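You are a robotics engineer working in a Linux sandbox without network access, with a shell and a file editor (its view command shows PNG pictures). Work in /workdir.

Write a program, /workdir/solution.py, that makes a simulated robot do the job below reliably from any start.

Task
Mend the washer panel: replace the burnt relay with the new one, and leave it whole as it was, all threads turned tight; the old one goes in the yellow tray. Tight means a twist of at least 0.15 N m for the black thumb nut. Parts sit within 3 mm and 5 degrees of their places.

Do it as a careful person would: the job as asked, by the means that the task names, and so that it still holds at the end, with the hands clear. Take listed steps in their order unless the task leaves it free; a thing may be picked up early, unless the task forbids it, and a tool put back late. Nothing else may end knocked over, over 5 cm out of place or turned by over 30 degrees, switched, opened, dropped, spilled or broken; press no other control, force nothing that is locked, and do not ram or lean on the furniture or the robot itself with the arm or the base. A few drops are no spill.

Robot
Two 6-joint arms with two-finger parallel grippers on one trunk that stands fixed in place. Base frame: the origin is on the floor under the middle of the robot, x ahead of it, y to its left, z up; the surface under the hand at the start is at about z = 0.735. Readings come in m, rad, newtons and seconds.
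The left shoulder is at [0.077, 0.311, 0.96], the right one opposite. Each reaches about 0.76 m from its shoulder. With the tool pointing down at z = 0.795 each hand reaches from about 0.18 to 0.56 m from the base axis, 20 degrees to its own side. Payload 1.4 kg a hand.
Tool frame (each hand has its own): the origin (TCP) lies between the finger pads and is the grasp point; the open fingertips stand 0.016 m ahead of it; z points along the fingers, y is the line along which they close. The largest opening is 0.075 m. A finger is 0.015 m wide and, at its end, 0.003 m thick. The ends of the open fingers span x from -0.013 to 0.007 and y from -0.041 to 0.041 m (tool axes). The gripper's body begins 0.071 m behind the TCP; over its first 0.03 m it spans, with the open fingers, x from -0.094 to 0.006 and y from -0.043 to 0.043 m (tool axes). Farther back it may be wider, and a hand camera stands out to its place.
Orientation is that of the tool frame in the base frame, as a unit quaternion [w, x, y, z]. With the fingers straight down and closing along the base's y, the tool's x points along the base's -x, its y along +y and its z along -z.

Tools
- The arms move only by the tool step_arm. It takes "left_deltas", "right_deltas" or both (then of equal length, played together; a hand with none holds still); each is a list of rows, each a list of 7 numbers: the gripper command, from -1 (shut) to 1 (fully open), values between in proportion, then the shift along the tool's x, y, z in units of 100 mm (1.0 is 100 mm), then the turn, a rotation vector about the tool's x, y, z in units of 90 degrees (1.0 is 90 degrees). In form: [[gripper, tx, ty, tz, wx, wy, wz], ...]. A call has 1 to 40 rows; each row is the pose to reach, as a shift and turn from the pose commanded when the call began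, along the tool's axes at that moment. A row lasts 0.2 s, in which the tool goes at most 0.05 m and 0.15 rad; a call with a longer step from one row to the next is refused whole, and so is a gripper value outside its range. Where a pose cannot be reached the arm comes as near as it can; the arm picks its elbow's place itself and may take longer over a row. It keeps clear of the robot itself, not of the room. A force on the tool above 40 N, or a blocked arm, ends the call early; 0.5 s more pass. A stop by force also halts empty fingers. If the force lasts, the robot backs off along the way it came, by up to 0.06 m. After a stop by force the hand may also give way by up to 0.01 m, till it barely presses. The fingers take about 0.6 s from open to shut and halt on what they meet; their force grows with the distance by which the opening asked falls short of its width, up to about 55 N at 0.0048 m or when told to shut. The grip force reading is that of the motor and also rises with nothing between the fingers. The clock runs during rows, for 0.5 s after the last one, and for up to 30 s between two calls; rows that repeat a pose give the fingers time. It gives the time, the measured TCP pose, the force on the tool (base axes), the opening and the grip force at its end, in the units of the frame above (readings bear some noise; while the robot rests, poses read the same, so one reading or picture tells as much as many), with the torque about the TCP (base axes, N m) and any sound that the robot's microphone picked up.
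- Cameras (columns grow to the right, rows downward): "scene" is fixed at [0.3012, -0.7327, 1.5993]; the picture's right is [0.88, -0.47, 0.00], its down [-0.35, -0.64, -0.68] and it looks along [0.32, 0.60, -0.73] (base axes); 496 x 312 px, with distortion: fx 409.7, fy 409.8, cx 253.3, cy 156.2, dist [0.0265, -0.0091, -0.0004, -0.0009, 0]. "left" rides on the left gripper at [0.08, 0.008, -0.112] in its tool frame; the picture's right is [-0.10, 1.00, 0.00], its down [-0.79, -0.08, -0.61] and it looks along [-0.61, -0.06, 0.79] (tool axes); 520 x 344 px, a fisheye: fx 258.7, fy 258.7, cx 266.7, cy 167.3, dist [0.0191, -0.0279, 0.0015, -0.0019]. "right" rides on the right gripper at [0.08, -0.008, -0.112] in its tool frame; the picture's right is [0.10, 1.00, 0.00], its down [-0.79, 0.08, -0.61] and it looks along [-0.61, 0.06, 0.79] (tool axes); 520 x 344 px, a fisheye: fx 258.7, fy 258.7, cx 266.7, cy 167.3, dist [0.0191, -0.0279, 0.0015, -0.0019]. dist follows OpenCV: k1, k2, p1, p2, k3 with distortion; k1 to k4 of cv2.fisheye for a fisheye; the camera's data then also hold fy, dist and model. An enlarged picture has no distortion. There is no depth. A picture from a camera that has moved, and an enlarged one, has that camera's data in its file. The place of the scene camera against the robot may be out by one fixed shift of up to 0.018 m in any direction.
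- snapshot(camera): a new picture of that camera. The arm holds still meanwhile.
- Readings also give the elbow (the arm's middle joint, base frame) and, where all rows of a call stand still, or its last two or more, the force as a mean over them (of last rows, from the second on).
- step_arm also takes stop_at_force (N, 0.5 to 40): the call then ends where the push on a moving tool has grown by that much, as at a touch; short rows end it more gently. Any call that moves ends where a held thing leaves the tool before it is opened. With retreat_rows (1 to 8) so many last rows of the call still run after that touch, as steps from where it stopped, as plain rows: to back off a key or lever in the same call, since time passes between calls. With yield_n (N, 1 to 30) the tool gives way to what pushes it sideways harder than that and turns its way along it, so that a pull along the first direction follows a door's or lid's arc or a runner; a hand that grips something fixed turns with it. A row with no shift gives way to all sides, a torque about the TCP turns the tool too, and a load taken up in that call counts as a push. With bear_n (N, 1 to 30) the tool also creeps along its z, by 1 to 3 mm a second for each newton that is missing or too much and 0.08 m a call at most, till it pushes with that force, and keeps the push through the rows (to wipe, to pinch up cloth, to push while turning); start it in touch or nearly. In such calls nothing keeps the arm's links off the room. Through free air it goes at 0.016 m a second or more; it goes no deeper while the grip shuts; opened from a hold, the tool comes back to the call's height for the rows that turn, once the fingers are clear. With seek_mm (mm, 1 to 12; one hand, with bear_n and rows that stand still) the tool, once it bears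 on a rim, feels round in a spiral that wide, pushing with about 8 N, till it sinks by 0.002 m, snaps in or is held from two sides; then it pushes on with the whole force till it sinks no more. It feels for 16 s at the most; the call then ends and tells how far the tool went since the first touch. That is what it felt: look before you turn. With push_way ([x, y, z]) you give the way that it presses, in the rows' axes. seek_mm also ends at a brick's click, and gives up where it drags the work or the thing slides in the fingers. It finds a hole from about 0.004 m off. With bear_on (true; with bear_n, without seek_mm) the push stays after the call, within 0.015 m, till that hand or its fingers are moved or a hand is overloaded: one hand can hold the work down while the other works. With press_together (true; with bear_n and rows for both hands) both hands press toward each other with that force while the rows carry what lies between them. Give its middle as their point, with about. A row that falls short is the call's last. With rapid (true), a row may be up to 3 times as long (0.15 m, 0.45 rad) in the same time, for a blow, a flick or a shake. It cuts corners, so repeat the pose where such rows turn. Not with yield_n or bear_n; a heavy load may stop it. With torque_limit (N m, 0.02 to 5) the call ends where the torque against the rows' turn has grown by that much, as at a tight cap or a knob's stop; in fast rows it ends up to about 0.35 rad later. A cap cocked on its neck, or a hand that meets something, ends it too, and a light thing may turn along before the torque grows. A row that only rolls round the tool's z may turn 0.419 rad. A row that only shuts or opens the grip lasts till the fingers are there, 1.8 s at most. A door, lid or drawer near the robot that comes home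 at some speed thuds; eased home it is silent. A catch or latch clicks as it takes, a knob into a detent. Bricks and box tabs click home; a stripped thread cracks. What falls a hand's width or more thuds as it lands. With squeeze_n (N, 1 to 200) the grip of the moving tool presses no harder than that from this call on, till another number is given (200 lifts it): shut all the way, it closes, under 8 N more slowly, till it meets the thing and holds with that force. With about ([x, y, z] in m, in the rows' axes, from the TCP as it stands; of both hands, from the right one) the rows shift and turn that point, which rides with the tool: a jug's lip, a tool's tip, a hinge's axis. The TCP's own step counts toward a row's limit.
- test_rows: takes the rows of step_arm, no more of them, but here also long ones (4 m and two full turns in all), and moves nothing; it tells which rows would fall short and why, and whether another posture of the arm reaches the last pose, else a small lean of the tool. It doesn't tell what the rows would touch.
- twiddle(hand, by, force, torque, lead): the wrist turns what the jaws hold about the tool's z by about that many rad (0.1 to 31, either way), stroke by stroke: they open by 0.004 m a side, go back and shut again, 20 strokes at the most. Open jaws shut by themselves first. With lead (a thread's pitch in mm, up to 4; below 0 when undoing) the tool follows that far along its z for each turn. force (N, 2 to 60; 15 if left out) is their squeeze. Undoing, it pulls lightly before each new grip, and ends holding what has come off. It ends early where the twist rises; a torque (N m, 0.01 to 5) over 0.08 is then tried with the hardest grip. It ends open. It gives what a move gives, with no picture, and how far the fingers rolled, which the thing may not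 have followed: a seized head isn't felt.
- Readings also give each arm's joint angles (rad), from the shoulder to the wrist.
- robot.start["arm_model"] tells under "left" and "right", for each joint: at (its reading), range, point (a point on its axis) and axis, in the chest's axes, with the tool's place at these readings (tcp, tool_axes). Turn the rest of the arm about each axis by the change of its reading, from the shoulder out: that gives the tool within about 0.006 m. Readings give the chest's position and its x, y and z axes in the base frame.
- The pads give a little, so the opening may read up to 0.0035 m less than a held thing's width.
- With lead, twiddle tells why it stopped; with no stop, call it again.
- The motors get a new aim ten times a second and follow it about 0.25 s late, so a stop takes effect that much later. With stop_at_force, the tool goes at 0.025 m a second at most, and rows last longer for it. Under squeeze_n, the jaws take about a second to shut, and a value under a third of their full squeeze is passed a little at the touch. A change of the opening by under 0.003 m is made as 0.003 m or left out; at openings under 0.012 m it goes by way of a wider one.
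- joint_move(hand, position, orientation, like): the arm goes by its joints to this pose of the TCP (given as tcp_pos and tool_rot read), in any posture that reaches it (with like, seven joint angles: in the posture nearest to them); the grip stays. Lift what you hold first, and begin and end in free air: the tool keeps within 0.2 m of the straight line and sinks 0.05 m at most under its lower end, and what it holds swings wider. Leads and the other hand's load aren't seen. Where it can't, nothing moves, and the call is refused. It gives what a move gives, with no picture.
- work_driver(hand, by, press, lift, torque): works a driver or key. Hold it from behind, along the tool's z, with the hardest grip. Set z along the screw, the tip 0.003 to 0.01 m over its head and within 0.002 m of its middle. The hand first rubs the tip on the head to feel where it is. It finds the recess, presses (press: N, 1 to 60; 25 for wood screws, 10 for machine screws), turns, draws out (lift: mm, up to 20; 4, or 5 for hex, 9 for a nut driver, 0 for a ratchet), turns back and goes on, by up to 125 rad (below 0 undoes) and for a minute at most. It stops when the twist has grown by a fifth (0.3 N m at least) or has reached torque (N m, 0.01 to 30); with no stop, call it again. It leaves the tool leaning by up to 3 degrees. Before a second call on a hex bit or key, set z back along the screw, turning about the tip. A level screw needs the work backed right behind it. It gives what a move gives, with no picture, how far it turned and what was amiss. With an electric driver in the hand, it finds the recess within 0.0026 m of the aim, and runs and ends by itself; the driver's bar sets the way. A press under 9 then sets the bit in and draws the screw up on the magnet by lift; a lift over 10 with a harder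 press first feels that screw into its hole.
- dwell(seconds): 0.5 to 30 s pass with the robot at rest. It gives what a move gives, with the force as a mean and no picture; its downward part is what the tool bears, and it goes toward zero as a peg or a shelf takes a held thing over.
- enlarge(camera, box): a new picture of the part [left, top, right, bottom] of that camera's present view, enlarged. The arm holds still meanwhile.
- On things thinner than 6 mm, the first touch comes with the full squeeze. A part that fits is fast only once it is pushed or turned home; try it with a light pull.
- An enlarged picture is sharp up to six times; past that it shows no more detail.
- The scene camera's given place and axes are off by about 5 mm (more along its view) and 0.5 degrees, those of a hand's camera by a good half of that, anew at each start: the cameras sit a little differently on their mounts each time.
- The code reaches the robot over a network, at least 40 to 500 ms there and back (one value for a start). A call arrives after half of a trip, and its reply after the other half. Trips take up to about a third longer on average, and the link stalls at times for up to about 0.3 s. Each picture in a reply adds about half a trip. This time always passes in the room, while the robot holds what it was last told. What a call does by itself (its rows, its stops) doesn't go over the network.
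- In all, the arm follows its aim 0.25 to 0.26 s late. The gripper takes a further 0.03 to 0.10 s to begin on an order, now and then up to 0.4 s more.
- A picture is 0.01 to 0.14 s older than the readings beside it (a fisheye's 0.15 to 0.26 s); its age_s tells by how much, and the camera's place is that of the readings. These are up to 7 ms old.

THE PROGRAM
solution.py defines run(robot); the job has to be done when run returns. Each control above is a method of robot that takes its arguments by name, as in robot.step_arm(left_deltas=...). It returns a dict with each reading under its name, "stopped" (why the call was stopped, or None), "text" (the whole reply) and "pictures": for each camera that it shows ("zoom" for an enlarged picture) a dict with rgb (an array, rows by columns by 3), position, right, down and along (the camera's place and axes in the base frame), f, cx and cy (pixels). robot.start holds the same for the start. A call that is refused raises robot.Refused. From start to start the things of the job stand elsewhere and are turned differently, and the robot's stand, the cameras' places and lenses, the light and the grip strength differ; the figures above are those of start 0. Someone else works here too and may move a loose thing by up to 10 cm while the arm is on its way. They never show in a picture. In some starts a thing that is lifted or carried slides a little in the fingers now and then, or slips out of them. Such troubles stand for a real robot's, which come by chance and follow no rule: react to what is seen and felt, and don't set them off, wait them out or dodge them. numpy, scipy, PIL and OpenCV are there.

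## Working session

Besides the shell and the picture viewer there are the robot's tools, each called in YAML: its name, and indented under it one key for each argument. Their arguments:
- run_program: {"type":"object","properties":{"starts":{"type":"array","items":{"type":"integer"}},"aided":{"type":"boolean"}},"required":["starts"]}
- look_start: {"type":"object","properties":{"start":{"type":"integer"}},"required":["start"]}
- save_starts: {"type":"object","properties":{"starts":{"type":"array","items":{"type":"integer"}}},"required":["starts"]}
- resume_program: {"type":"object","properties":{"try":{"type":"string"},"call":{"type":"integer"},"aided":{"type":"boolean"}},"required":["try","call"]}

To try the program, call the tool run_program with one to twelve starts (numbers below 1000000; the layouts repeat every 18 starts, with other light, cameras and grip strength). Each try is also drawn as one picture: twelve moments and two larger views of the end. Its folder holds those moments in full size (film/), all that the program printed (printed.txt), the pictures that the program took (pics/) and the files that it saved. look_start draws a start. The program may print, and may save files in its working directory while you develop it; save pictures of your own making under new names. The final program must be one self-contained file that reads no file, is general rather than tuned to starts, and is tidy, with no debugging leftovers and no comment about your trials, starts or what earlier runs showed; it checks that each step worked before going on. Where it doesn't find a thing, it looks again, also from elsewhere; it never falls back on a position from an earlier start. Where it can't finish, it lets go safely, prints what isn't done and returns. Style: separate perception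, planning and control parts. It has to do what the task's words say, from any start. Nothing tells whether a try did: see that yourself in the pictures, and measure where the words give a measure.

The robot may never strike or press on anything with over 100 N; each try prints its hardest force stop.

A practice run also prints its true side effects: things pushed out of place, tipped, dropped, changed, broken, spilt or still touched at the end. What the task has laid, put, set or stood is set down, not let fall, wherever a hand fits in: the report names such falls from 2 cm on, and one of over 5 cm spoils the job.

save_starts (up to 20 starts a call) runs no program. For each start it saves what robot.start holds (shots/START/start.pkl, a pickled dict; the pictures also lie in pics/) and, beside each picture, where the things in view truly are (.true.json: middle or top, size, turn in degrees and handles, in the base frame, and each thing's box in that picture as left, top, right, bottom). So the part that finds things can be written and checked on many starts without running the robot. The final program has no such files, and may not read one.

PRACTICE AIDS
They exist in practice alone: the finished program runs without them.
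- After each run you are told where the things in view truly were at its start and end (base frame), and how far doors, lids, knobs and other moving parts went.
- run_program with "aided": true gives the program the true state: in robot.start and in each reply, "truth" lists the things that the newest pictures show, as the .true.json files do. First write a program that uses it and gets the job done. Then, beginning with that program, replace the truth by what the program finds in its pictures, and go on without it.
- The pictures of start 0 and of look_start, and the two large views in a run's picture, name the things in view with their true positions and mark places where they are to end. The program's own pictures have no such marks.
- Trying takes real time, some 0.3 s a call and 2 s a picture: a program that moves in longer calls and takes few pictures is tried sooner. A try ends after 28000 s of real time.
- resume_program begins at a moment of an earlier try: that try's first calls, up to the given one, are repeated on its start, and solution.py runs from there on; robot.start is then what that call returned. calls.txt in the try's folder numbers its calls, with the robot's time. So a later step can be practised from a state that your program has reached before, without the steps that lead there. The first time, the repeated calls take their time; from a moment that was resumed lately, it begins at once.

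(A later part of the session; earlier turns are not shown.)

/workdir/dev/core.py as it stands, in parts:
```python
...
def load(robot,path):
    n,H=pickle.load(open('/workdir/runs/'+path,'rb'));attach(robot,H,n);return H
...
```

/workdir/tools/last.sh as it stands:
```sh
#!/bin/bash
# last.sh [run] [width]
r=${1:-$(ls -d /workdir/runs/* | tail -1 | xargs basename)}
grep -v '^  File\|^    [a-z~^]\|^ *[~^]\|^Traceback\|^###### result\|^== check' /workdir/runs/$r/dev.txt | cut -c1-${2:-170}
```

View /tmp/m.png

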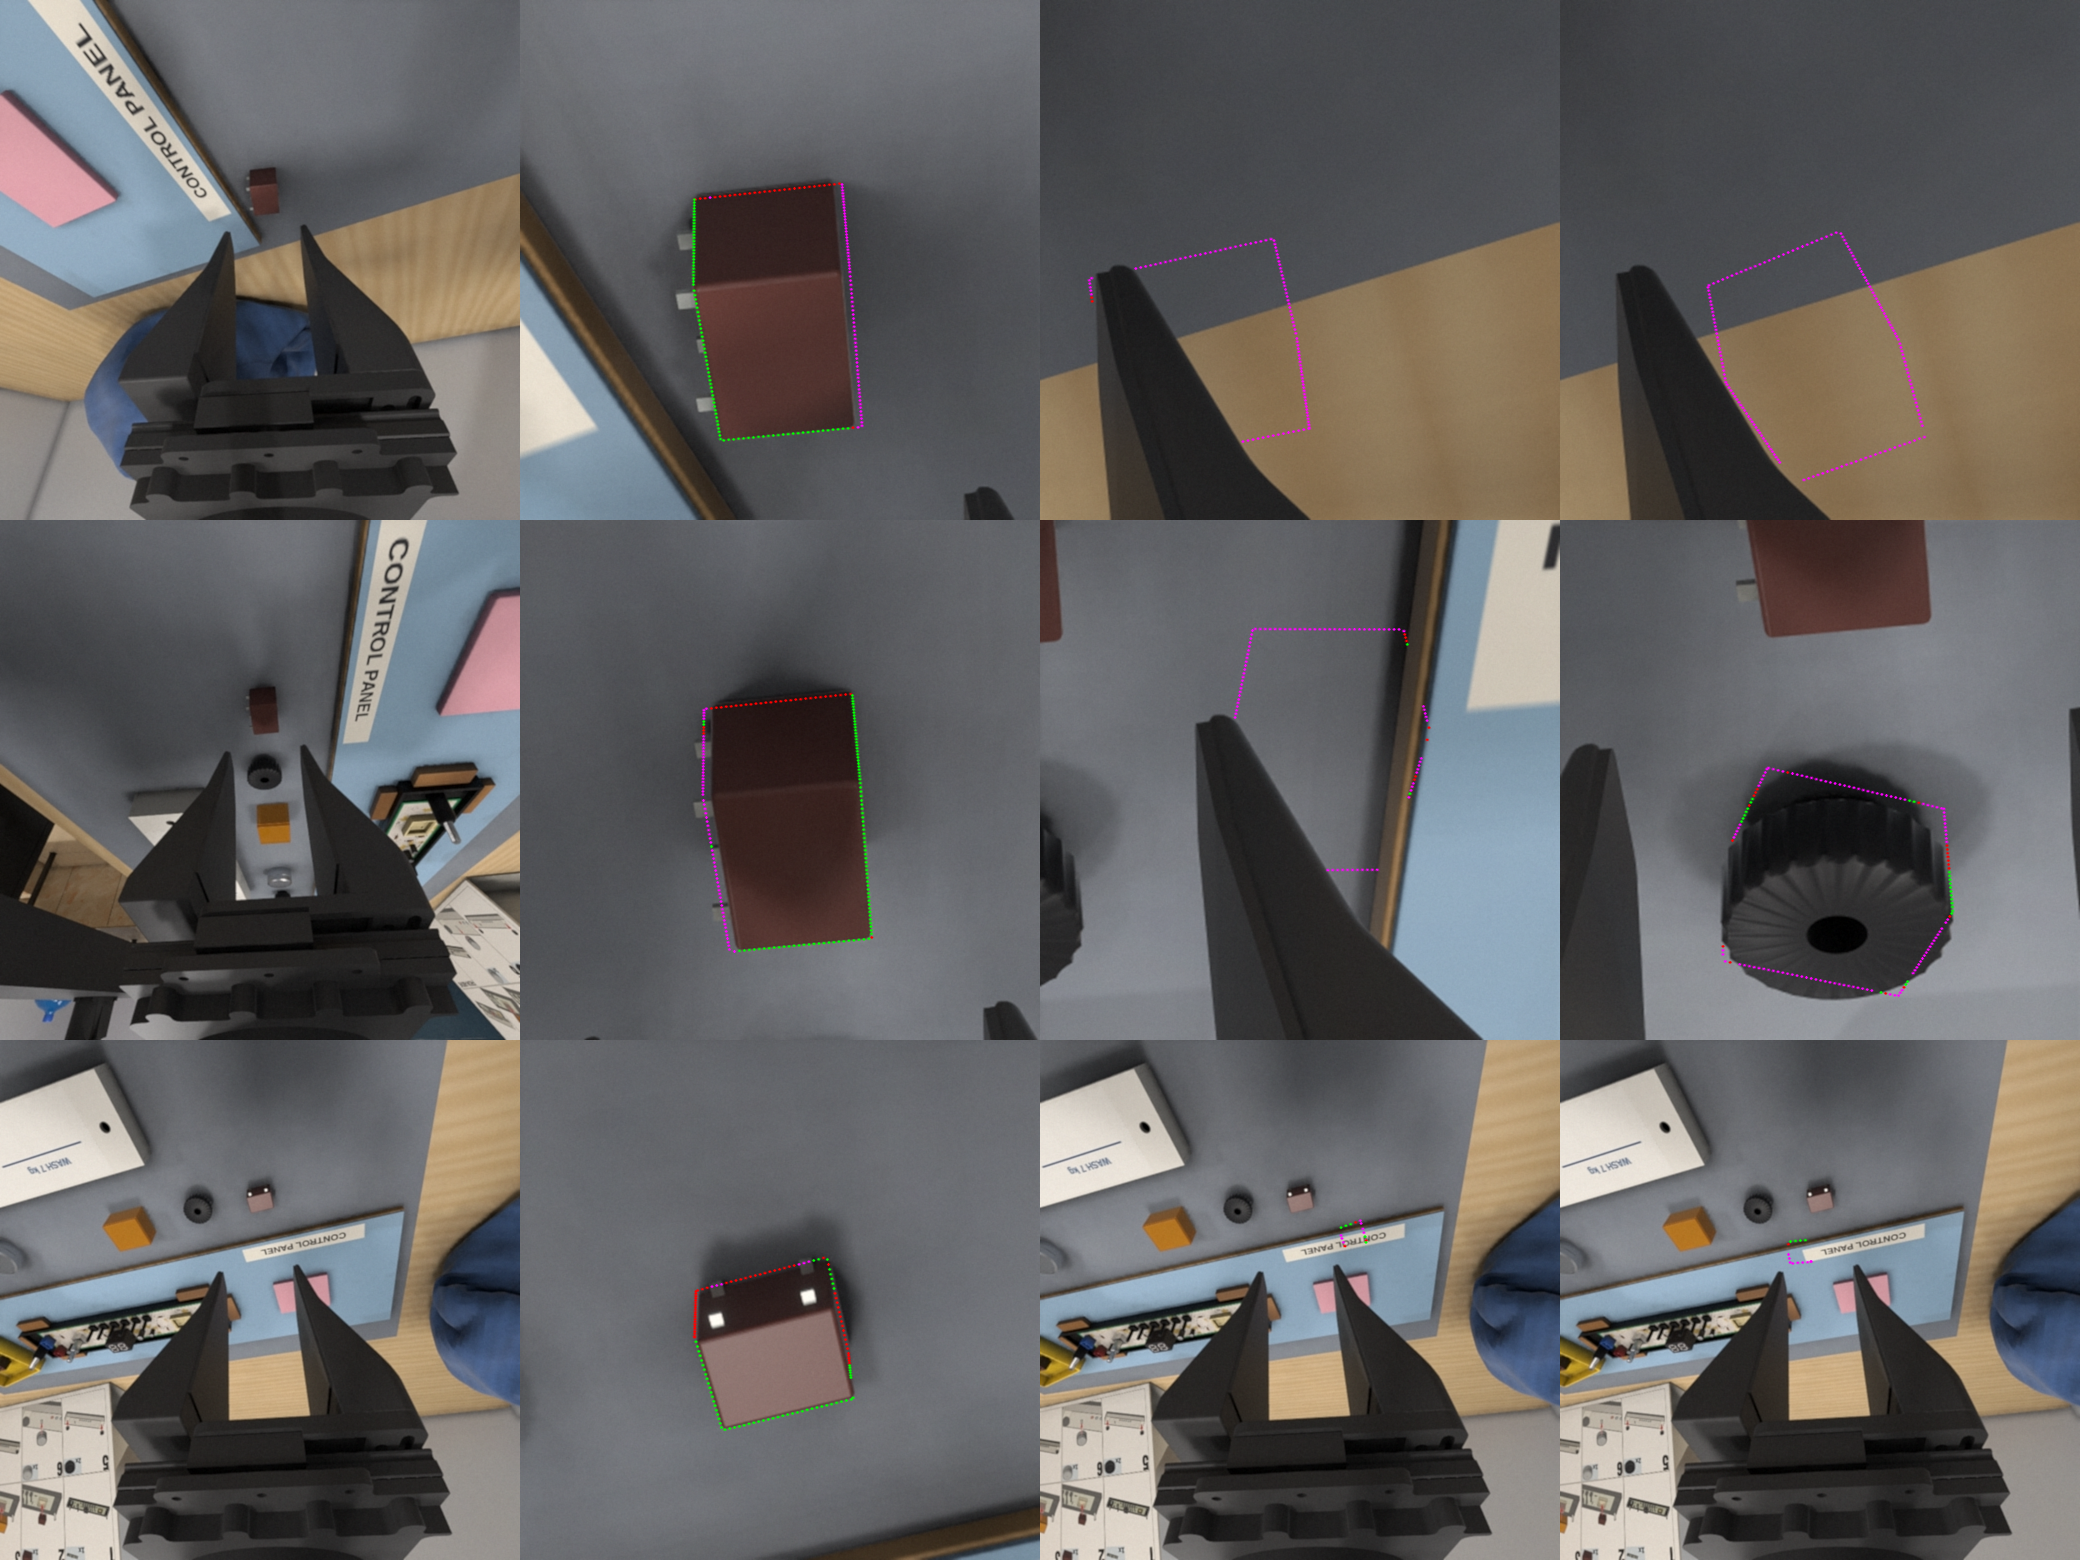

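```bash
cd /workdir; python3 - <<'P'
import json,glob
for k in range(18):
    seen=None
    for f in glob.glob(f'shots/{k}/pics/*.true.json'):
        tj=json.load(open(f));things=tj if isinstance(tj,list) else tj.get('things',tj)
        for t in things:
            if t['name']=='new relay': seen={a:b for a,b in t.items() if a not in('name','box')}
    print(k,seen)
P
ls runs/038_start119/pics | head -20; bash tools/last.sh 038_start119 160 | sed -n '1,/###### 1/p'
```

```text
0 {'centre': [0.541, 0.235, 0.758], 'size': [0.021, 0.016, 0.017], 'yaw': 57.0, 'tilt': 0, 'foot_top_z': [0.75, 0.767]}
1 {'centre': [0.477, 0.386, 0.752], 'size': [0.021, 0.016, 0.017], 'yaw': -54.0, 'tilt': 0, 'foot_top_z': [0.744, 0.761]}
2 {'centre': [0.441, 0.206, 0.752], 'size': [0.021, 0.016, 0.017], 'yaw': 112.0, 'tilt': 0, 'foot_top_z': [0.744, 0.761]}
3 {'centre': [0.437, 0.226, 0.743], 'size': [0.021, 0.016, 0.017], 'yaw': 67.0, 'tilt': 0, 'foot_top_z': [0.735, 0.752]}
4 {'centre': [0.404, 0.365, 0.752], 'size': [0.021, 0.016, 0.017], 'yaw': -145.0, 'tilt': 0, 'foot_top_z': [0.744, 0.761]}
5 {'centre': [0.484, 0.254, 0.752], 'size': [0.021, 0.016, 0.017], 'yaw': -125.0, 'tilt': 0, 'foot_top_z': [0.744, 0.761]}
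6 {'centre': [0.495, 0.252, 0.752], 'size': [0.021, 0.016, 0.017], 'yaw': 178.0, 'tilt': 0, 'foot_top_z': [0.744, 0.761]}
7 {'centre': [0.512, 0.205, 0.752], 'size': [0.021, 0.016, 0.017], 'yaw': 0.0, 'tilt': 0, 'foot_top_z': [0.744, 0.761]}
8 {'centre': [0.475, 0.36, 0.752], 'size': [0.021, 0.016, 0.017], 'yaw': -125.0, 'tilt': 0, 'foot_top_z': [0.744, 0.761]}
9 {'centre': [0.43, 0.197, 0.752], 'size': [0.021, 0.016, 0.017], 'yaw': -21.0, 'tilt': 0, 'foot_top_z': [0.744, 0.761]}
10 {'centre': [0.48, 0.356, 0.752], 'size': [0.021, 0.016, 0.017], 'yaw': 45.0, 'tilt': 0, 'foot_top_z': [0.744, 0.761]}
11 {'centre': [0.432, 0.278, 0.743], 'size': [0.021, 0.016, 0.017], 'yaw': -107.0, 'tilt': 90, 'foot_top_z': [0.735, 0.751]}
12 {'centre': [0.385, 0.229, 0.743], 'size': [0.021, 0.016, 0.017], 'yaw': 75.0, 'tilt': 0, 'foot_top_z': [0.735, 0.752]}
13 {'centre': [0.481, 0.233, 0.752], 'size': [0.021, 0.016, 0.017], 'yaw': -97.0, 'tilt': 0, 'foot_top_z': [0.744, 0.761]}
14 {'centre': [0.503, 0.323, 0.752], 'size': [0.021, 0.016, 0.017], 'yaw': -29.0, 'tilt': 0, 'foot_top_z': [0.744, 0.761]}
15 {'centre': [0.49, 0.225, 0.752], 'size': [0.021, 0.016, 0.017], 'yaw': 12.0, 'tilt': 0, 'foot_top_z': [0.744, 0.761]}
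16 {'centre': [0.467, 0.314, 0.752], 'size': [0.021, 0.016, 0.017], 'yaw': -174.0, 'tilt': 0, 'foot_top_z': [0.744, 0.761]}
17 {'centre': [0.367, 0.245, 0.743], 'size': [0.021, 0.016, 0.017], 'yaw': 18.0, 'tilt': 90, 'foot_top_z': [0.735, 0.751]}
000_left.json
000_left.png
000_right.json
000_right.png
000_scene.json
000_scene.png
004_zoom.json
004_zoom.png
006_zoom.json
006_zoom.png
010_zoom.json
010_zoom.png
013_zoom.json
013_zoom.png
017_zoom.json
017_zoom.png
018_zoom.json
018_zoom.png
023_zoom.json
023_zoom.png
###### 0 find the panel and the parts
  mount left True [ 4.1  1.7 -5.5 -0.1 -0.   0.1]
  [5] look l n=438 s=0.96 [ -9.7   2.5   1.1  -0.6 -32.4 -20.4] 
  mount right True [ 1.9 -1.2  1.8 -0.3 -0.   1.3]
  [10] look r n=340 s=0.97 [-16.7   8.8   2.1 -44.7 -66.2 -11.9] 
  [13] look r n=195 s=0.96 [-6.1 -1.4  0.3  2.9  1.  -1.8] 
     spot tray True (array([  17.1, -217.8,    8.1]), 16) true None
  [18] look l n=326 s=0.95 [15.  -1.7  2.1 -4.1  0.3  3.6] 
     spot new relay False  true None
  [25] look l n=216 s=0.98 [-1.1  4.2  0.3  0.2  0.8  2.2] 
     spot new relay True (array([-100.8,  292.5,   -0. ]), -16) true None
###### 1 pull the knob off
```

```bash
cd /workdir; python3 - <<'P'
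import re,glob,numpy as np,pickle
for f in sorted(glob.glob('runs/038_start*/dev.txt')):
    out=[]
    for l in open(f):
        m=re.match(r'\s+refit (.*?) n=(\d+) s=([\d.]+) \[(.*?)\]',l)
        if m:
            v=np.array(m[4].split(),float)
            if np.abs(v[:3]).max()>3.0 or np.abs(v[3:]).max()>30: out.append((m[1],m[3],v.round().astype(int).tolist()))
    L=pickle.load(open(f.replace('dev.txt','log.pkl'),'rb'));tw=[]
    for l in open(f):
        m=re.match(r' \[(\d+)\] tighten (\w+)',l)
        if m:
            n=int(m[1]);t=[e['r'][m[2]+'_torque'][2] for e in L if n-18<e['n']<=n and e['kind']=='step_arm' and not e['kw'].get('rapid')]
            tw.append(max(t))
    print(f[9:17],'peak torque z',tw,out)
P
bash tools/last.sh 038_start113 170 | grep -B8 -A8 '!!!'
```

```text
start108 peak torque z [0.49, 0.41] []
start109 peak torque z [0.31, 0.43] []
start110 peak torque z [0.46, 0.5] []
start111 peak torque z [0.41, 0.45] [('hood', '0.85', [2, 0, 0, 7, -100, -9])]
start112 peak torque z [0.45, 0.44] []
start113 peak torque z [0.39, 0.46] [('fascia', '0.90', [0, 3, 0, -16, 1, 1]), ('fascia', '0.94', [0, -3, 0, 4, 1, 0])]
start114 peak torque z [0.4, 0.4] [('hood', '0.98', [0, 0, -4, 2, -3, -2])]
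start115 peak torque z [0.42, 0.44] [('fascia', '0.88', [0, 3, 0, 57, -8, -3])]
start118 peak torque z [0.46, 0.44] []
start119 peak torque z [] []
start121 peak torque z [0.42, 0.48] []
start122 peak torque z [0.46, 0.42] []
  [10] look r n=414 s=0.98 [-20.6 -14.7   0.4  45.7 -77.4  14.7] 
  [13] look r n=177 s=0.95 [22.   1.8  4.7 14.  -7.4 -2.1] 
     spot tray True (array([   1. , -254.9,    8.3]), 0) true None
  [18] look l n=342 s=0.97 [ 0.8  0.4  1.3 -1.2 -0.8  0.4] 
     spot new relay True (array([-46.5, 320.3,   9.3]), -35) true None
###### 1 pull the knob off
  [24] look r n=812 s=0.97 [-3.4 -1.3  0.2  0.5  7.3 -0.1] 
     trim True 3 [-0.5  1.1  1.8] -> [-0.8  0.7  1.5] [-0. -2.  0.]
!!! [29] Trouble: no room for a second hand on the panel in ['remove', 'take', 'pull_off', 'hold_down', 'plan_helper']
  [37] look r n=810 s=0.97 [-0.4 -0.7 -1.6 -1.3 10.6 -1.3] 
  [42] look l n=355 s=0.94 [-2.7  1.7 -2.6  1.6  7.2 -1.5] 
     trim True 2 [ 3.8 -3.3 -2.3] -> [-0.5  0.5 -0.6] [ 4.  6. -1.]
 [47] press   o 0.0 F [-3.5  0.1 25.2]
 [48] close knob True o 0.0302 [  0.3 -66.3  45. ] None
   [57] step_arm: None {'heard': 'pop'}
 [59] pull  True o 0.0302
  [65] look r n=531 s=0.99 [ 0.3  0.6  0.3 -2.1 -3.7  2.5] 
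```

```bash
cd /workdir; ls; wc -l src/*.py dev/*.py; cat tools/build.sh tools/dev.sh; cat src/a_head.py src/b_shapes.py
```

```text
__pycache__
dev
pics
runs
shots
solution.py
src
start0
tools
   110 src/a_head.py
   123 src/b_shapes.py
   267 src/c_edges.py
   274 src/d_scene.py
   126 src/e_model.py
   151 src/f_plan.py
   255 src/g_arm.py
   422 src/h_work.py
   209 src/i_job.py
    39 dev/ba.py
    39 dev/ba2.py
    33 dev/ba3.py
   182 dev/core.py
    63 dev/ctl.py
   156 dev/fit.py
    38 dev/job.py
    43 dev/kin.py
    18 dev/logs.py
    21 dev/model.py
    32 dev/vis.py
  2601 total
#!/bin/bash
cd /workdir
python3 - <<'P'
import glob
open('solution.py','w').write('\n\n\n'.join(open(f).read().strip('\n') for f in sorted(glob.glob('src/[a-z]_*.py')))+'\n')
P
python3 -m py_compile solution.py && wc solution.py
#!/bin/bash
# freeze the present source so that edits during a run do no harm
cd /workdir; printf "import sys;sys.path.insert(0,'/workdir/dev')\nfrom job import *\ndef run(robot): drive(robot$1)\n" > solution.py
"""Mend the washer panel: take it apart, swap the relay and put it together again.

Places are in the kit board's frame: the origin lies on the bench under the middle of the
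panel, x points away from the robot, y to its left and z up. The hand cameras give each
hand's true pose in that frame by matching the edges of a shape model of the kit.
"""
import copy
import itertools

import cv2
import numpy as np
from scipy.ndimage import gaussian_filter1d, maximum_filter
from scipy.signal import fftconvolve
from scipy.spatial import ConvexHull
from scipy.spatial.transform import Rotation

MM = 0.001
DEG = np.pi / 180
UP = np.array([0.0, 0.0, 1.0])


class Trouble(Exception):
    """A step did not work."""


# ======================================================================================
# Geometry
# ======================================================================================

def rotation(vector):
    return Rotation.from_rotvec(vector).as_matrix()


def turn_of(matrix):
    return Rotation.from_matrix(matrix).as_rotvec()


def pose(matrix=None, place=None):
    T = np.eye(4)
    if matrix is not None:
        T[:3, :3] = matrix
    if place is not None:
        T[:3, 3] = place
    return T


def inverse(T):
    return pose(T[:3, :3].T, -T[:3, :3].T @ T[:3, 3])


def carry(T, points):
    return np.asarray(points) @ T[:3, :3].T + T[:3, 3]


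def twist(x):
    return pose(rotation(x[3:]), x[:3])


def upright(place, yaw=0.0):
    return pose(rotation(UP * yaw), place)


def shifted(T, by):
    return pose(T[:3, :3], T[:3, 3] + by)


def at_height(T, z):
    return shifted(T, UP * (z - T[2, 3]))


def nudged(T, x):
    """T moved by x[:3] and turned about its own origin by x[3:], both in the outer axes."""
    return pose(rotation(x[3:]) @ T[:3, :3], T[:3, 3] + x[:3])


def gap(target, T):
    """The nudge that takes T to the target."""
    return np.r_[target[:3, 3] - T[:3, 3], turn_of(target[:3, :3] @ T[:3, :3].T)]


def swivelled(T, centre, angle):
    """T turned about the upright line through a point."""
    return upright(centre, angle) @ pose(None, -np.array(centre)) @ T


def level(angle):
    return np.array([np.cos(angle), np.sin(angle), 0.0])


def yaw_of(T):
    return np.arctan2(T[1, 0] - T[0, 1], T[0, 0] + T[1, 1])


def tilt_of(T):
    return np.arccos(np.clip(T[2, 2], -1, 1))


def wrap(angle, period=2 * np.pi):
    return (angle + period / 2) % period - period / 2


def skew(v):
    return np.array([[0, -v[2], v[1]], [v[2], 0, -v[0]], [-v[1], v[0], 0]])


def squared(matrix):
    u, _, vt = np.linalg.svd(matrix)
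    return u @ vt


# ======================================================================================
# Shapes of the kit and the gripper (mm)
# ======================================================================================

class Solid:
    """A convex lump of one colour. The edges of a dull one are not matched; a shiny one's may have any colour."""

    def __init__(self, corners, colour, dull=False, shiny=False):
        self.points = np.array(corners, float) * MM
        self.colour = np.array(colour, float)
        self.dull, self.shiny = dull, shiny
        hull = ConvexHull(self.points)
        planes, face = np.unique(np.round(hull.equations, 7) + 0.0, axis=0, return_inverse=True)
        self.normals, self.offsets = planes[:, :3], planes[:, 3]
        self.edges = np.array([
            [*np.delete(triangle, k), face[i], face[j]]
            for i, triangle in enumerate(hull.simplices)
            for k, j in enumerate(hull.neighbors[i])
            if i < j and self.normals[face[i]] @ self.normals[face[j]] < 0.9999])
        self.crease = (self.normals[self.edges[:, 2]] * self.normals[self.edges[:, 3]]).sum(1) < 0.8

    def moved(self, T):
        other = copy.copy(self)
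        other.points = carry(T, self.points)
        other.normals = self.normals @ T[:3, :3].T
        other.offsets = self.offsets - other.normals @ T[:3, 3]
        return other

    def distance(self, points):
        """A lower bound of each point's distance; below zero inside."""
        return (points @ self.normals.T + self.offsets).max(-1)

    def frame(self):
        """Points along the edges."""
        a, b = self.points[self.edges[:, 0]], self.points[self.edges[:, 1]]
        return np.vstack([a + (b - a) * s for s in np.linspace(0, 1, 9)])


def placed(solids, T):
    return [solid.moved(T) for solid in solids]


def box(xs, ys, zs, colour, **more):
    return Solid([(x, y, z) for x in xs for y in ys for z in zs], colour, **more)


def drum(x, y, rings, colour, sides=32, **more):
    angles = np.arange(sides) * 2 * np.pi / sides
    return Solid([(x + r * np.cos(a), y + r * np.sin(a), z) for r, z in rings for a in angles], colour, **more)


def tray_wall(half_length, outside, side):
    """Corners of a wall with rounded ends: along it, across it and up."""
    return np.array([(end * (half_length - inset - a), side * (outside - inset - b), z) for end in (-1, 1)
                     for z, inset in ((0, 0.7), (21, 0)) for a, b in ((4.6, 0), (1.4, 1.4), (3.1, 2.6))])


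MAT = (125, 132, 150)
BLACK = (35, 35, 38)
BROWN = (150, 108, 72)
STEEL = (190, 193, 198)
YELLOW = (225, 190, 40)
BUTTONS = (40, 25, 10, -5, -20, -35)
STUD_Y, SHAFT_Y, SOCKET_Y = 122, -66, 82

BOARD = [box((-80, 80), (-335, 335), (0, 8), (130, 95, 60), dull=True),
         box((-79, 79), (-334, 334), (8, 9), (140, 175, 215)),
         box((-25, 25), (200, 260), (9, 15), (235, 175, 200)),
         box((-76, -60), (175, 285), (9, 9.2), (225, 225, 220)),
         *[box((-20, 20), (136 * s, 150 * s), (9, 17), BROWN) for s in (-1, 1)],
         *[box((30 * r, 42 * r), (90 * s, 130 * s), (9, 17), BROWN) for r in (-1, 1) for s in (-1, 1)]]
HOUSING = [box((-28.8, 28.8), (-135, 135), (9, 11), BLACK),
           *[box((26.3 * s, 28.8 * s), (-135, 135), (9, 21), BLACK) for s in (-1, 1)],
           *[box((-28.8, 28.8), (132.5 * s, 135 * s), (9, 21), BLACK) for s in (-1, 1)],
           box((-22.6, 22.6), (-115.1, 115.1), (15.4, 17), (15, 135, 75)),
           box((-20.55, 20.55), (-113, 113), (17, 17.1), (200, 198, 192)),
           box((-10.9, 10.9), (SOCKET_Y - 13.4, SOCKET_Y + 13.4), (17, 24.4), (190, 182, 132)),
           box((-2, 17.8), (-21.5, 5.4), (17, 38.7), (52, 50, 50)),
           *[box((-19.5, -10.5), (y - 4.5, y + 4.5), (17, 21.9), BLACK) for y in BUTTONS],
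           *[drum(-15, y, [(2.05, 20), (2.05, 39.5)], BLACK, sides=8) for y in BUTTONS],
           *[drum(0, y, [(6.3, 11), (6.3, 40)], BLACK, sides=16) for y in (STUD_Y, -STUD_Y)],
           *[drum(0, y, [(3, 40), (3, 56), (2, 57)], (140, 142, 146), sides=16) for y in (STUD_Y, -STUD_Y, SHAFT_Y)],
           *[drum(x, y, [(3.5, 17), (3.5, top)], BLACK, sides=8, dull=True)
             for x, y, top in ((9, 34, 28), (9, 19, 31), (12, -88, 29))],
           box((-7, 7), (SHAFT_Y - 7, SHAFT_Y + 7), (17, 24), STEEL, dull=True),
           drum(0, SHAFT_Y, [(4.5, 24), (4.5, 40)], STEEL, sides=8, dull=True),
           box((7, 20), (-109, -101), (17, 26), (130, 35, 40), dull=True),
           box((-16, -1), (-109, -101), (17, 26), (30, 70, 170), dull=True)]
FASCIA = [box((-29, 29), (-135, 135), (0, 24), (235, 237, 238)),
          box((-4, 20), (-25, 9), (24, 24.2), (45, 42, 45)),
          *[drum(-15, y, [(4.5, 24), (4.5, 24.5)], (125, 155, 200)) for y in BUTTONS[:-1]],
          drum(-15, BUTTONS[-1], [(4.5, 24), (4.5, 24.5)], (205, 55, 50))]
HOOD = [box((-13.9, 13.9), (-16.45, 16.45), (0, 23), (240, 165, 35))]
RELAY_PINS = box((-4, 4), (-6, 6), (0, 2), BLACK, dull=True)
NEW_RELAY = [box((-7.8, 7.8), (-10.3, 10.3), (2.2, 17), (95, 56, 56)), RELAY_PINS]
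OLD_RELAY = [box((-7.8, 7.8), (-10.3, 10.3), (2.2, 17), (48, 38, 40)), RELAY_PINS]
NUT = [drum(0, 0, [(12.4, 5), (12.4, 13), (10.5, 14)], BLACK), drum(0, 0, [(8, 0), (8, 5)], BLACK)]
KNOB = [drum(0, 0, [(16, 0), (16, 16.5), (14.5, 18)], (135, 136, 141), shiny=True)]
TRAY = [box((-38, 38), (-48, 48), (0, 3), YELLOW, dull=True),
        *[Solid(tray_wall(40.3, 50.5, s), YELLOW) for s in (-1, 1)],
        *[Solid(tray_wall(50.5, 40.3, s)[:, [1, 0, 2]], YELLOW) for s in (-1, 1)]]

FULL_OPENING = 0.075
FINGER_TIP = [(6.1, 0, 15.7), (6.1, 2, 15.7), (6.5, 0, 14.7), (6.5, 2.7, 14.7), (-5.5, 0, 16), (-5.5, 2, 16),
              (6, 0.3, -9), (4.7, 7.9, -9), (-29.7, 0.8, -9), (-29.7, 5, -9)]
FINGER_ROOT = [(6, 0.3, -9), (4.7, 7.9, -9), (-29.7, 0.8, -9), (-29.7, 5, -9),
               (6, 3, -52), (6, 30, -52), (-72, 3, -52), (-72, 20, -52)]
FINGERS = {side: [Solid([(x, side * y, z) for x, y, z in corners], BLACK, dull=dull)
                  for corners, dull in ((FINGER_TIP, False), (FINGER_ROOT, True))] for side in (-1, 1)}
PALM = box((-94, 10), (-75, 75), (-110, -50), BLACK, dull=True)
WRIST = box((-76, 0), (-36, 36), (-260, -110), BLACK, dull=True)
FINGER_BALLS = [(0, 2, 2, 7), (-12, 3, -4, 7), (-2, 4, -14, 9), (-22, 4, -14, 8), (-4, 7, -32, 12), (-26, 6, -32, 12),
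                (-46, 6, -34, 11), (-8, 11, -56, 16), (-36, 11, -56, 16), (-64, 10, -56, 16), (-90, 8, -58, 13)]
BODY_BALLS = [*[(x, y, -78, 16) for x in (-6, -44, -84) for y in (-30, 30)], (-88, 0, -96, 16),
              (-44, 0, -100, 31), (-44, 0, -132, 32), (80, 0, -115, 24), (45, 0, -120, 10), (10, 0, -120, 10)]


def gripper(opening):
    """The gripper's solids in the tool's frame."""
    return [PALM, WRIST] + [solid.moved(pose(None, [0, side * opening / 2, 0]))
                            for side, solids in FINGERS.items() for solid in solids]
```

```bash
cd /workdir; cat src/c_edges.py
```

```text
# ======================================================================================
# Perception: matching shapes to pictures (all in the camera's frame)
# ======================================================================================

HUE_FIRST = (np.eye(3) - 0.6 / 3).astype(np.float32)      # plays brightness down, and shadows with it
SHADOW = 0.45                                             # share of the light left in a shadow
BLOOM = 0.3                                               # px by which light spreads into dark
SLACK = [0.6 * MM, 0.6 * MM, 0.004]                       # how a part lies in a seat that has some play


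class Picture:
    """An enlarged, hence undistorted, picture."""

    def __init__(self, data):
        self.rgb = data['rgb'].astype(np.float32)
        self.f = data['f']
        self.centre = np.array([data['cx'], data['cy']])
        self.size = np.array(self.rgb.shape[1::-1])

    def pixels(self, points):
        return points[..., :2] / points[..., 2:] * self.f + self.centre

    def rays(self, pixels):
        return np.c_[(pixels - self.centre) / self.f, np.ones(len(pixels))]

    def colours(self, pixels):
        pixels = pixels.astype(np.float32)
        return cv2.remap(self.rgb, pixels[..., 0], pixels[..., 1], cv2.INTER_LINEAR,
                         borderMode=cv2.BORDER_REPLICATE)


def camera_pose(data):
    return pose(squared(np.array([data['right'], data['down'], data['along']]).T), data['position'])


def cast(solids, rays):
    """Depth, index of the solid (-1 for none) and face normal that each ray meets."""
    depth, which, normal = np.full(len(rays), np.inf), np.full(len(rays), -1), np.zeros((len(rays), 3))
    for i, solid in enumerate(solids):
        z = solid.points[:, 2:]
        if z.max() < 0.01:
            continue
        near = np.arange(len(rays))
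        if z.min() > 0.01:
            seen = solid.points[:, :2] / z
            near = near[((rays[:, :2] >= seen.min(0)) & (rays[:, :2] <= seen.max(0))).all(1)]
        if not len(near):
            continue
        slope = rays[near] @ solid.normals.T
        t = -solid.offsets / np.where(np.abs(slope) < 1e-12, 1e-12, slope)
        entries = np.where(slope < 0, t, -np.inf)
        face, entry = entries.argmax(1), entries.max(1)
        hit = (entry <= np.where(slope < 0, np.inf, t).min(1)) & (entry > 0) & (entry < depth[near])
        near = near[hit]
        depth[near], which[near], normal[near] = entry[hit], i, solid.normals[face[hit]]
    return depth, which, normal


def shade(solids, which, normal, up):
    colours = np.array([solid.colour for solid in solids] + [MAT])
    return colours[which] * np.where(which < 0, 1, 0.68 + 0.32 * (normal @ up))[:, None]


def outline(picture, solids, others, up, step=7.0):
    """Points on the solids' visible edges, their normals in the picture, the colour steps there and their solids.

    Each has two steps: with what lies behind the edge lit, and in shadow. Zero stands for any step.
    """
    points, ways, owner = [np.zeros((0, 3))], [np.zeros((0, 3))], [np.zeros(0, int)]
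    for i, solid in enumerate(solids):
        if solid.dull:
            continue
        front = solid.offsets[solid.edges[:, 2:]] > 0
        shown = (front[:, 0] != front[:, 1]) | (front[:, 0] & solid.crease)
        a, b = solid.points[solid.edges[shown, 0]], solid.points[solid.edges[shown, 1]]
        if not len(a):
            continue
        length = np.linalg.norm(b - a, axis=1) * picture.f / np.maximum((a[:, 2] + b[:, 2]) / 2, 0.12)
        ends = np.cumsum(length)
        marks = np.arange(step / 2, ends[-1], step)
        k = np.searchsorted(ends, marks)
        points.append(b[k] + (a - b)[k] * ((ends[k] - marks) / length[k])[:, None])
        ways.append((b - a)[k])
        owner.append(np.full(len(k), i))
    points, ways, owner = np.vstack(points), np.vstack(ways), np.concatenate(owner)
    pixels = picture.pixels(points)
    keep = (points[:, 2] > 0.04) & ((pixels > 4) & (pixels < picture.size - 5)).all(1)
    points, ways, owner, pixels = points[keep], ways[keep], owner[keep], pixels[keep]
    along = ways[:, :2] - points[:, :2] / points[:, 2:] * ways[:, 2:]
    normals = along[:, ::-1] * [-1, 1] / (np.linalg.norm(along, axis=1)[:, None] + 1e-12)
    probes = pixels + np.array([-2.5, -0.15, 0.15, 2.5])[:, None, None] * normals
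    everything = solids + others
    depth, which, faces = cast(everything, picture.rays(probes.reshape(-1, 2)))
    colour = shade(everything, which, faces, up).reshape(4, -1, 3)
    behind = depth.reshape(4, -1)[1:3] - points[:, 2]
    own = (which.reshape(4, -1)[1:3] == owner) & (behind < MM)
    steps = np.linalg.norm(np.diff(colour, axis=0), axis=2)
    shiny = np.array([solid.shiny for solid in solids])[owner]
    keep = own.any(0) & (behind.min(0) > -MM) & (steps[0] < 25) & ((steps[1] > 40) | shiny) & (steps[2] < 25)
    dimmed = colour[1:3] * np.where(own, 1, SHADOW)[..., None]
    jumps = np.stack([colour[2] - colour[1], dimmed[1] - dimmed[0]], 1) * ~shiny[:, None, None]
    return points[keep], normals[keep], jumps[keep], owner[keep]


def find_edges(picture, pixels, normals, jumps, reach):
    """How far along each normal the expected colour step lies, and how well it shows (0 to 1)."""
    offsets = np.arange(-reach - 4, reach + 4.1)
    line = pixels[:, None] + offsets[None, :, None] * normals[:, None]
    aside = (normals[:, ::-1] * [1, -1])[:, None]
    profile = sum(picture.colours(line + k * aside) for k in range(-2, 3)) / 5
    slope = gaussian_filter1d(profile @ HUE_FIRST, 1.1, axis=1, order=1)[:, 3:-3]
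    jumps = jumps @ HUE_FIRST
    offsets = offsets[4:-4]
    size, change = np.linalg.norm(jumps, axis=2, keepdims=True), np.linalg.norm(slope, axis=2)[:, None]
    rise = np.where(size > 0, np.einsum('nrc,nkc->nkr', slope, jumps / (size + 1e-6)), change)
    before, here, after = rise[..., :-2], rise[..., 1:-1], rise[..., 2:]
    likeness = here / (change[..., 1:-1] + 1e-6)
    strength = np.clip(here / (0.12 * np.maximum(size, [[20], [40]])), 0, 1)
    peak = (here >= before) & (here > after) & (likeness > [[0.55], [0.7]]) & (here > 1.2) & (strength > 0.25)
    strength *= [[1], [0.7]]
    score = peak * strength * likeness * np.exp(-0.5 * (offsets / reach) ** 2)
    best = np.arange(len(pixels)), *np.unravel_index(score.reshape(len(pixels), -1).argmax(1), score.shape[1:])
    a, b, c = before[best], here[best], after[best]
    found = score[best] > 0
    distance = offsets[best[2]] + 0.5 * (a - c) / np.minimum(a - 2 * b + c, -1e-6) + BLOOM * np.sign(jumps[:, 0].sum(1))
    return distance * found, strength[best] * found


class Match:
    """A fitted pose; count edge points, a share of all that should show, agree with it."""

    def __init__(self, T, count=0, share=0.0, spread=None, slides=None):
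        self.pose, self.count, self.share, self.spread, self.slides = T, count, share, spread, slides


def slid(slides):
    return [upright([x, y, 0], yaw) for x, y, yaw in slides.reshape(-1, 3)]


def fit_shape(pictures, solids, T, others, up, freedom, reaches=(10, 6, 3, 3), pivot=None, step=7.0, loose=()):
    """Refine the pose T of a shape. Freedom is how far it may stray along and about the pivot's axes.

    Each loose group of solids belongs to the shape, but may slide a little in its level plane.
    """
    pivot = np.eye(4) if pivot is None else pivot
    prior, moved = np.diag(1 / np.r_[freedom, SLACK * len(loose)] ** 2), np.zeros(6 + 3 * len(loose))
    group = np.repeat(np.arange(-1, len(loose)), [len(solids), *map(len, loose)])
    for reach in reaches:
        shape, frame, rows = placed(solids, T), T @ pivot, []
        for body, slide in zip(loose, slid(moved[6:])):
            shape += placed(body, T @ slide)
        for picture in pictures:
            points, normals, jumps, owner = outline(picture, shape, others, up, step)
            if not len(points):
                continue
            span = max(3, round(reach * (picture.f / pictures[0].f) ** 0.7))
            distance, weight = find_edges(picture, picture.pixels(points), normals, jumps, span)
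            pull = np.c_[normals, -(normals * points[:, :2]).sum(1) / points[:, 2]] * (picture.f / points[:, 2:])
            sliding = np.c_[pull @ T[:3, :2], np.cross(points - T[:3, 3], pull) @ T[:3, 2]]
            rows.append(np.column_stack([pull @ frame[:3, :3], np.cross(points - frame[:3, 3], pull) @ frame[:3, :3],
                                         *[sliding * (group[owner, None] == k) for k in range(len(loose))],
                                         distance, weight, np.full(len(points), span),
                                         np.maximum(1.3, 0.35 * MM * picture.f / points[:, 2])]))
        if not rows:
            return Match(T)
        rows = np.vstack(rows)
        J, (distance, weight, span, tolerance) = rows[:, :-4], rows[:, -4:].T
        change = np.zeros(len(moved))
        for width in np.geomspace(0.6, 0.15, 8):
            trust = 0.4 * weight / (1 + ((distance - J @ change) / np.maximum(width * span, 0.7)) ** 2) ** 2
            information = J.T @ (J * trust[:, None]) + prior
            change = np.linalg.solve(information, J.T @ (trust * distance) - prior @ moved)
        moved += change
        T = frame @ twist(change[:6]) @ inverse(pivot)
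    good = (weight > 0) & (np.abs(distance - J @ change) < tolerance)
    return Match(T, int(good.sum()), float(good.mean()), np.linalg.inv(information), moved[6:])


def sweep(picture, solids, starts, others, up, frame, ranges, keep=1, step=12.0, blur=2.5):
    """Try a grid of shifts and turns in the given frame from some poses; those whose edges match best."""
    soft = cv2.GaussianBlur(picture.rgb @ HUE_FIRST, (0, 0), blur)
    slopes = np.concatenate([cv2.Sobel(soft, -1, 1, 0), cv2.Sobel(soft, -1, 0, 1)], 2) / 8
    slopes /= np.linalg.norm(slopes, axis=2, keepdims=True) + 4 / blur
    cells = np.stack(np.meshgrid(*[np.arange(np.size(r)) for r in ranges], indexing='ij'), -1).reshape(-1, 6)
    grid = np.stack([np.atleast_1d(r)[c] for r, c in zip(ranges, cells.T)], 1).astype(float)
    found = []
    for T in starts:
        points, normals, jumps, _ = outline(picture, placed(solids, T), others, up, step)
        jumps = jumps @ HUE_FIRST
        jumps *= [[1], [0.85]] / (np.linalg.norm(jumps, axis=2, keepdims=True) + 1e-6)
        wanted = np.concatenate([normals[:, None, :1] * jumps, normals[:, None, 1:] * jumps], 2).astype(np.float32)
        local, scores, shiny = carry(inverse(frame), points), [], ~jumps.any((1, 2))
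        for part in np.array_split(grid, len(grid) // 500 + 1):
            tried = carry(frame, local @ rotation(part[:, 3:]).transpose(0, 2, 1) + part[:, None, :3])
            pixels = np.rint(picture.pixels(tried)).astype(int)
            inside = ((pixels >= 0) & (pixels < picture.size)).all(2)
            pixels = np.clip(pixels, 0, picture.size - 1)
            there = slopes[pixels[..., 1], pixels[..., 0]]
            agreement = np.maximum(*[np.einsum('knc,nc->kn', there, wanted[:, k]) for k in range(2)])
            across = there[:, shiny, :3] * normals[shiny, :1] + there[:, shiny, 3:] * normals[shiny, 1:]
            agreement[:, shiny] = np.linalg.norm(across, axis=2)
            scores.append((np.maximum(agreement, 0) ** 2 * inside).sum(1) / (len(points) + 3))
        scores = np.concatenate(scores)
        for _ in range(keep):
            best = scores.argmax()
            found.append((scores[best], frame @ twist(grid[best]) @ inverse(frame) @ T))
            scores[np.abs(cells - cells[best]).max(1) <= 2] = -1
    return [T for _, T in sorted(found, key=lambda entry: -entry[0])[:keep]]


def likeness(rgb, colour):
    """How well colours agree, from 0 to 1. Brightness counts for little, as glare and shade change it."""
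    difference = rgb - colour
    bright = difference.mean(-1)
    strength = np.linalg.norm(colour - colour.mean(-1, keepdims=True), axis=-1)
    hue = np.linalg.norm(difference - bright[..., None], axis=-1) / (10 + 0.3 * strength)
    return np.exp(-0.5 * (hue ** 2 + (bright / 55) ** 2))


def white_balance(picture, solids, up):
    """The gains that turn the picture's colours into the model's, judged on the board and the mat."""
    pixels = np.array(list(itertools.product(*[np.linspace(5, size - 6, 36) for size in picture.size])))
    _, which, normal = cast(solids, picture.rays(pixels))
    model, seen = shade(solids, which, normal, up), picture.colours(pixels[None])[0]
    usable = (model.min(1) > 100) & (seen.max(1) < 250) & (seen[:, 2] > 0.95 * seen[:, 0]) & (seen.min(1) > 40)
    return np.median(model[usable] / seen[usable], axis=0) if usable.sum() > 30 else np.ones(3)


def blobs(score, footprint, yaws):
    """How well, and at which yaw, a footprint (corners, in cells) covers a high score and is ringed by a low one."""
    radius = int(np.linalg.norm(footprint, axis=1).max()) + 6
    best, turn = np.full(score.shape, -1.0, np.float32), np.zeros(score.shape)
    for yaw in yaws:
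        inner = np.zeros((2 * radius + 1,) * 2, np.uint8)
        corners = (footprint @ rotation(UP * yaw)[:2, :2].T)[:, ::-1] + radius
        cv2.fillConvexPoly(inner, cv2.convexHull(np.rint(corners * 16).astype(np.int32)), 1, shift=4)
        ring = cv2.dilate(inner, np.ones((11, 11), np.uint8)) - cv2.dilate(inner, np.ones((3, 3), np.uint8))
        here = cv2.filter2D(score, -1, (inner / inner.sum() - ring / ring.sum()).astype(np.float32),
                            borderType=cv2.BORDER_CONSTANT)
        turn[here > best] = yaw
        best = np.maximum(best, here)
    return best, turn


def circles(image, radius):
    """How well the edges about each cell run in a circle."""
    slope = cv2.Sobel(image, -1, 1, 0) + 1j * cv2.Sobel(image, -1, 0, 1)
    way = (slope ** 2).sum(2) / ((np.abs(slope) ** 2).sum(2) + 20 ** 2)
    marks = np.arange(-int(radius) - 3, int(radius) + 4)
    offset = marks + 1j * marks[:, None]
    ring = np.exp(-0.5 * (np.abs(offset) - radius) ** 2)
    return fftconvolve(way, ring / ring.sum() * np.exp(-2j * np.angle(offset)), 'same').real


def peaks(score, keep):
    cells = np.argwhere((score == maximum_filter(score, 11)) & (score > 0.06))
    return sorted(map(tuple, cells), key=lambda cell: -score[cell])[:keep]


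def lettering_upright(picture, T, height):
    """Whether the relay's bold line of print lies toward its own x."""
    x, y = np.meshgrid(np.arange(-7, 7.1, 0.2) * MM, np.arange(-9, 9.1, 0.2) * MM, indexing='ij')
    green = picture.colours(picture.pixels(carry(T, np.stack([x, y, np.full_like(x, height)], -1))))[..., 1] ** 2
    ink = np.maximum(green - 1.3 * cv2.morphologyEx(green, cv2.MORPH_OPEN, np.ones((15, 15))), 0)
    return (ink * np.sign(x)).sum() > 0
```

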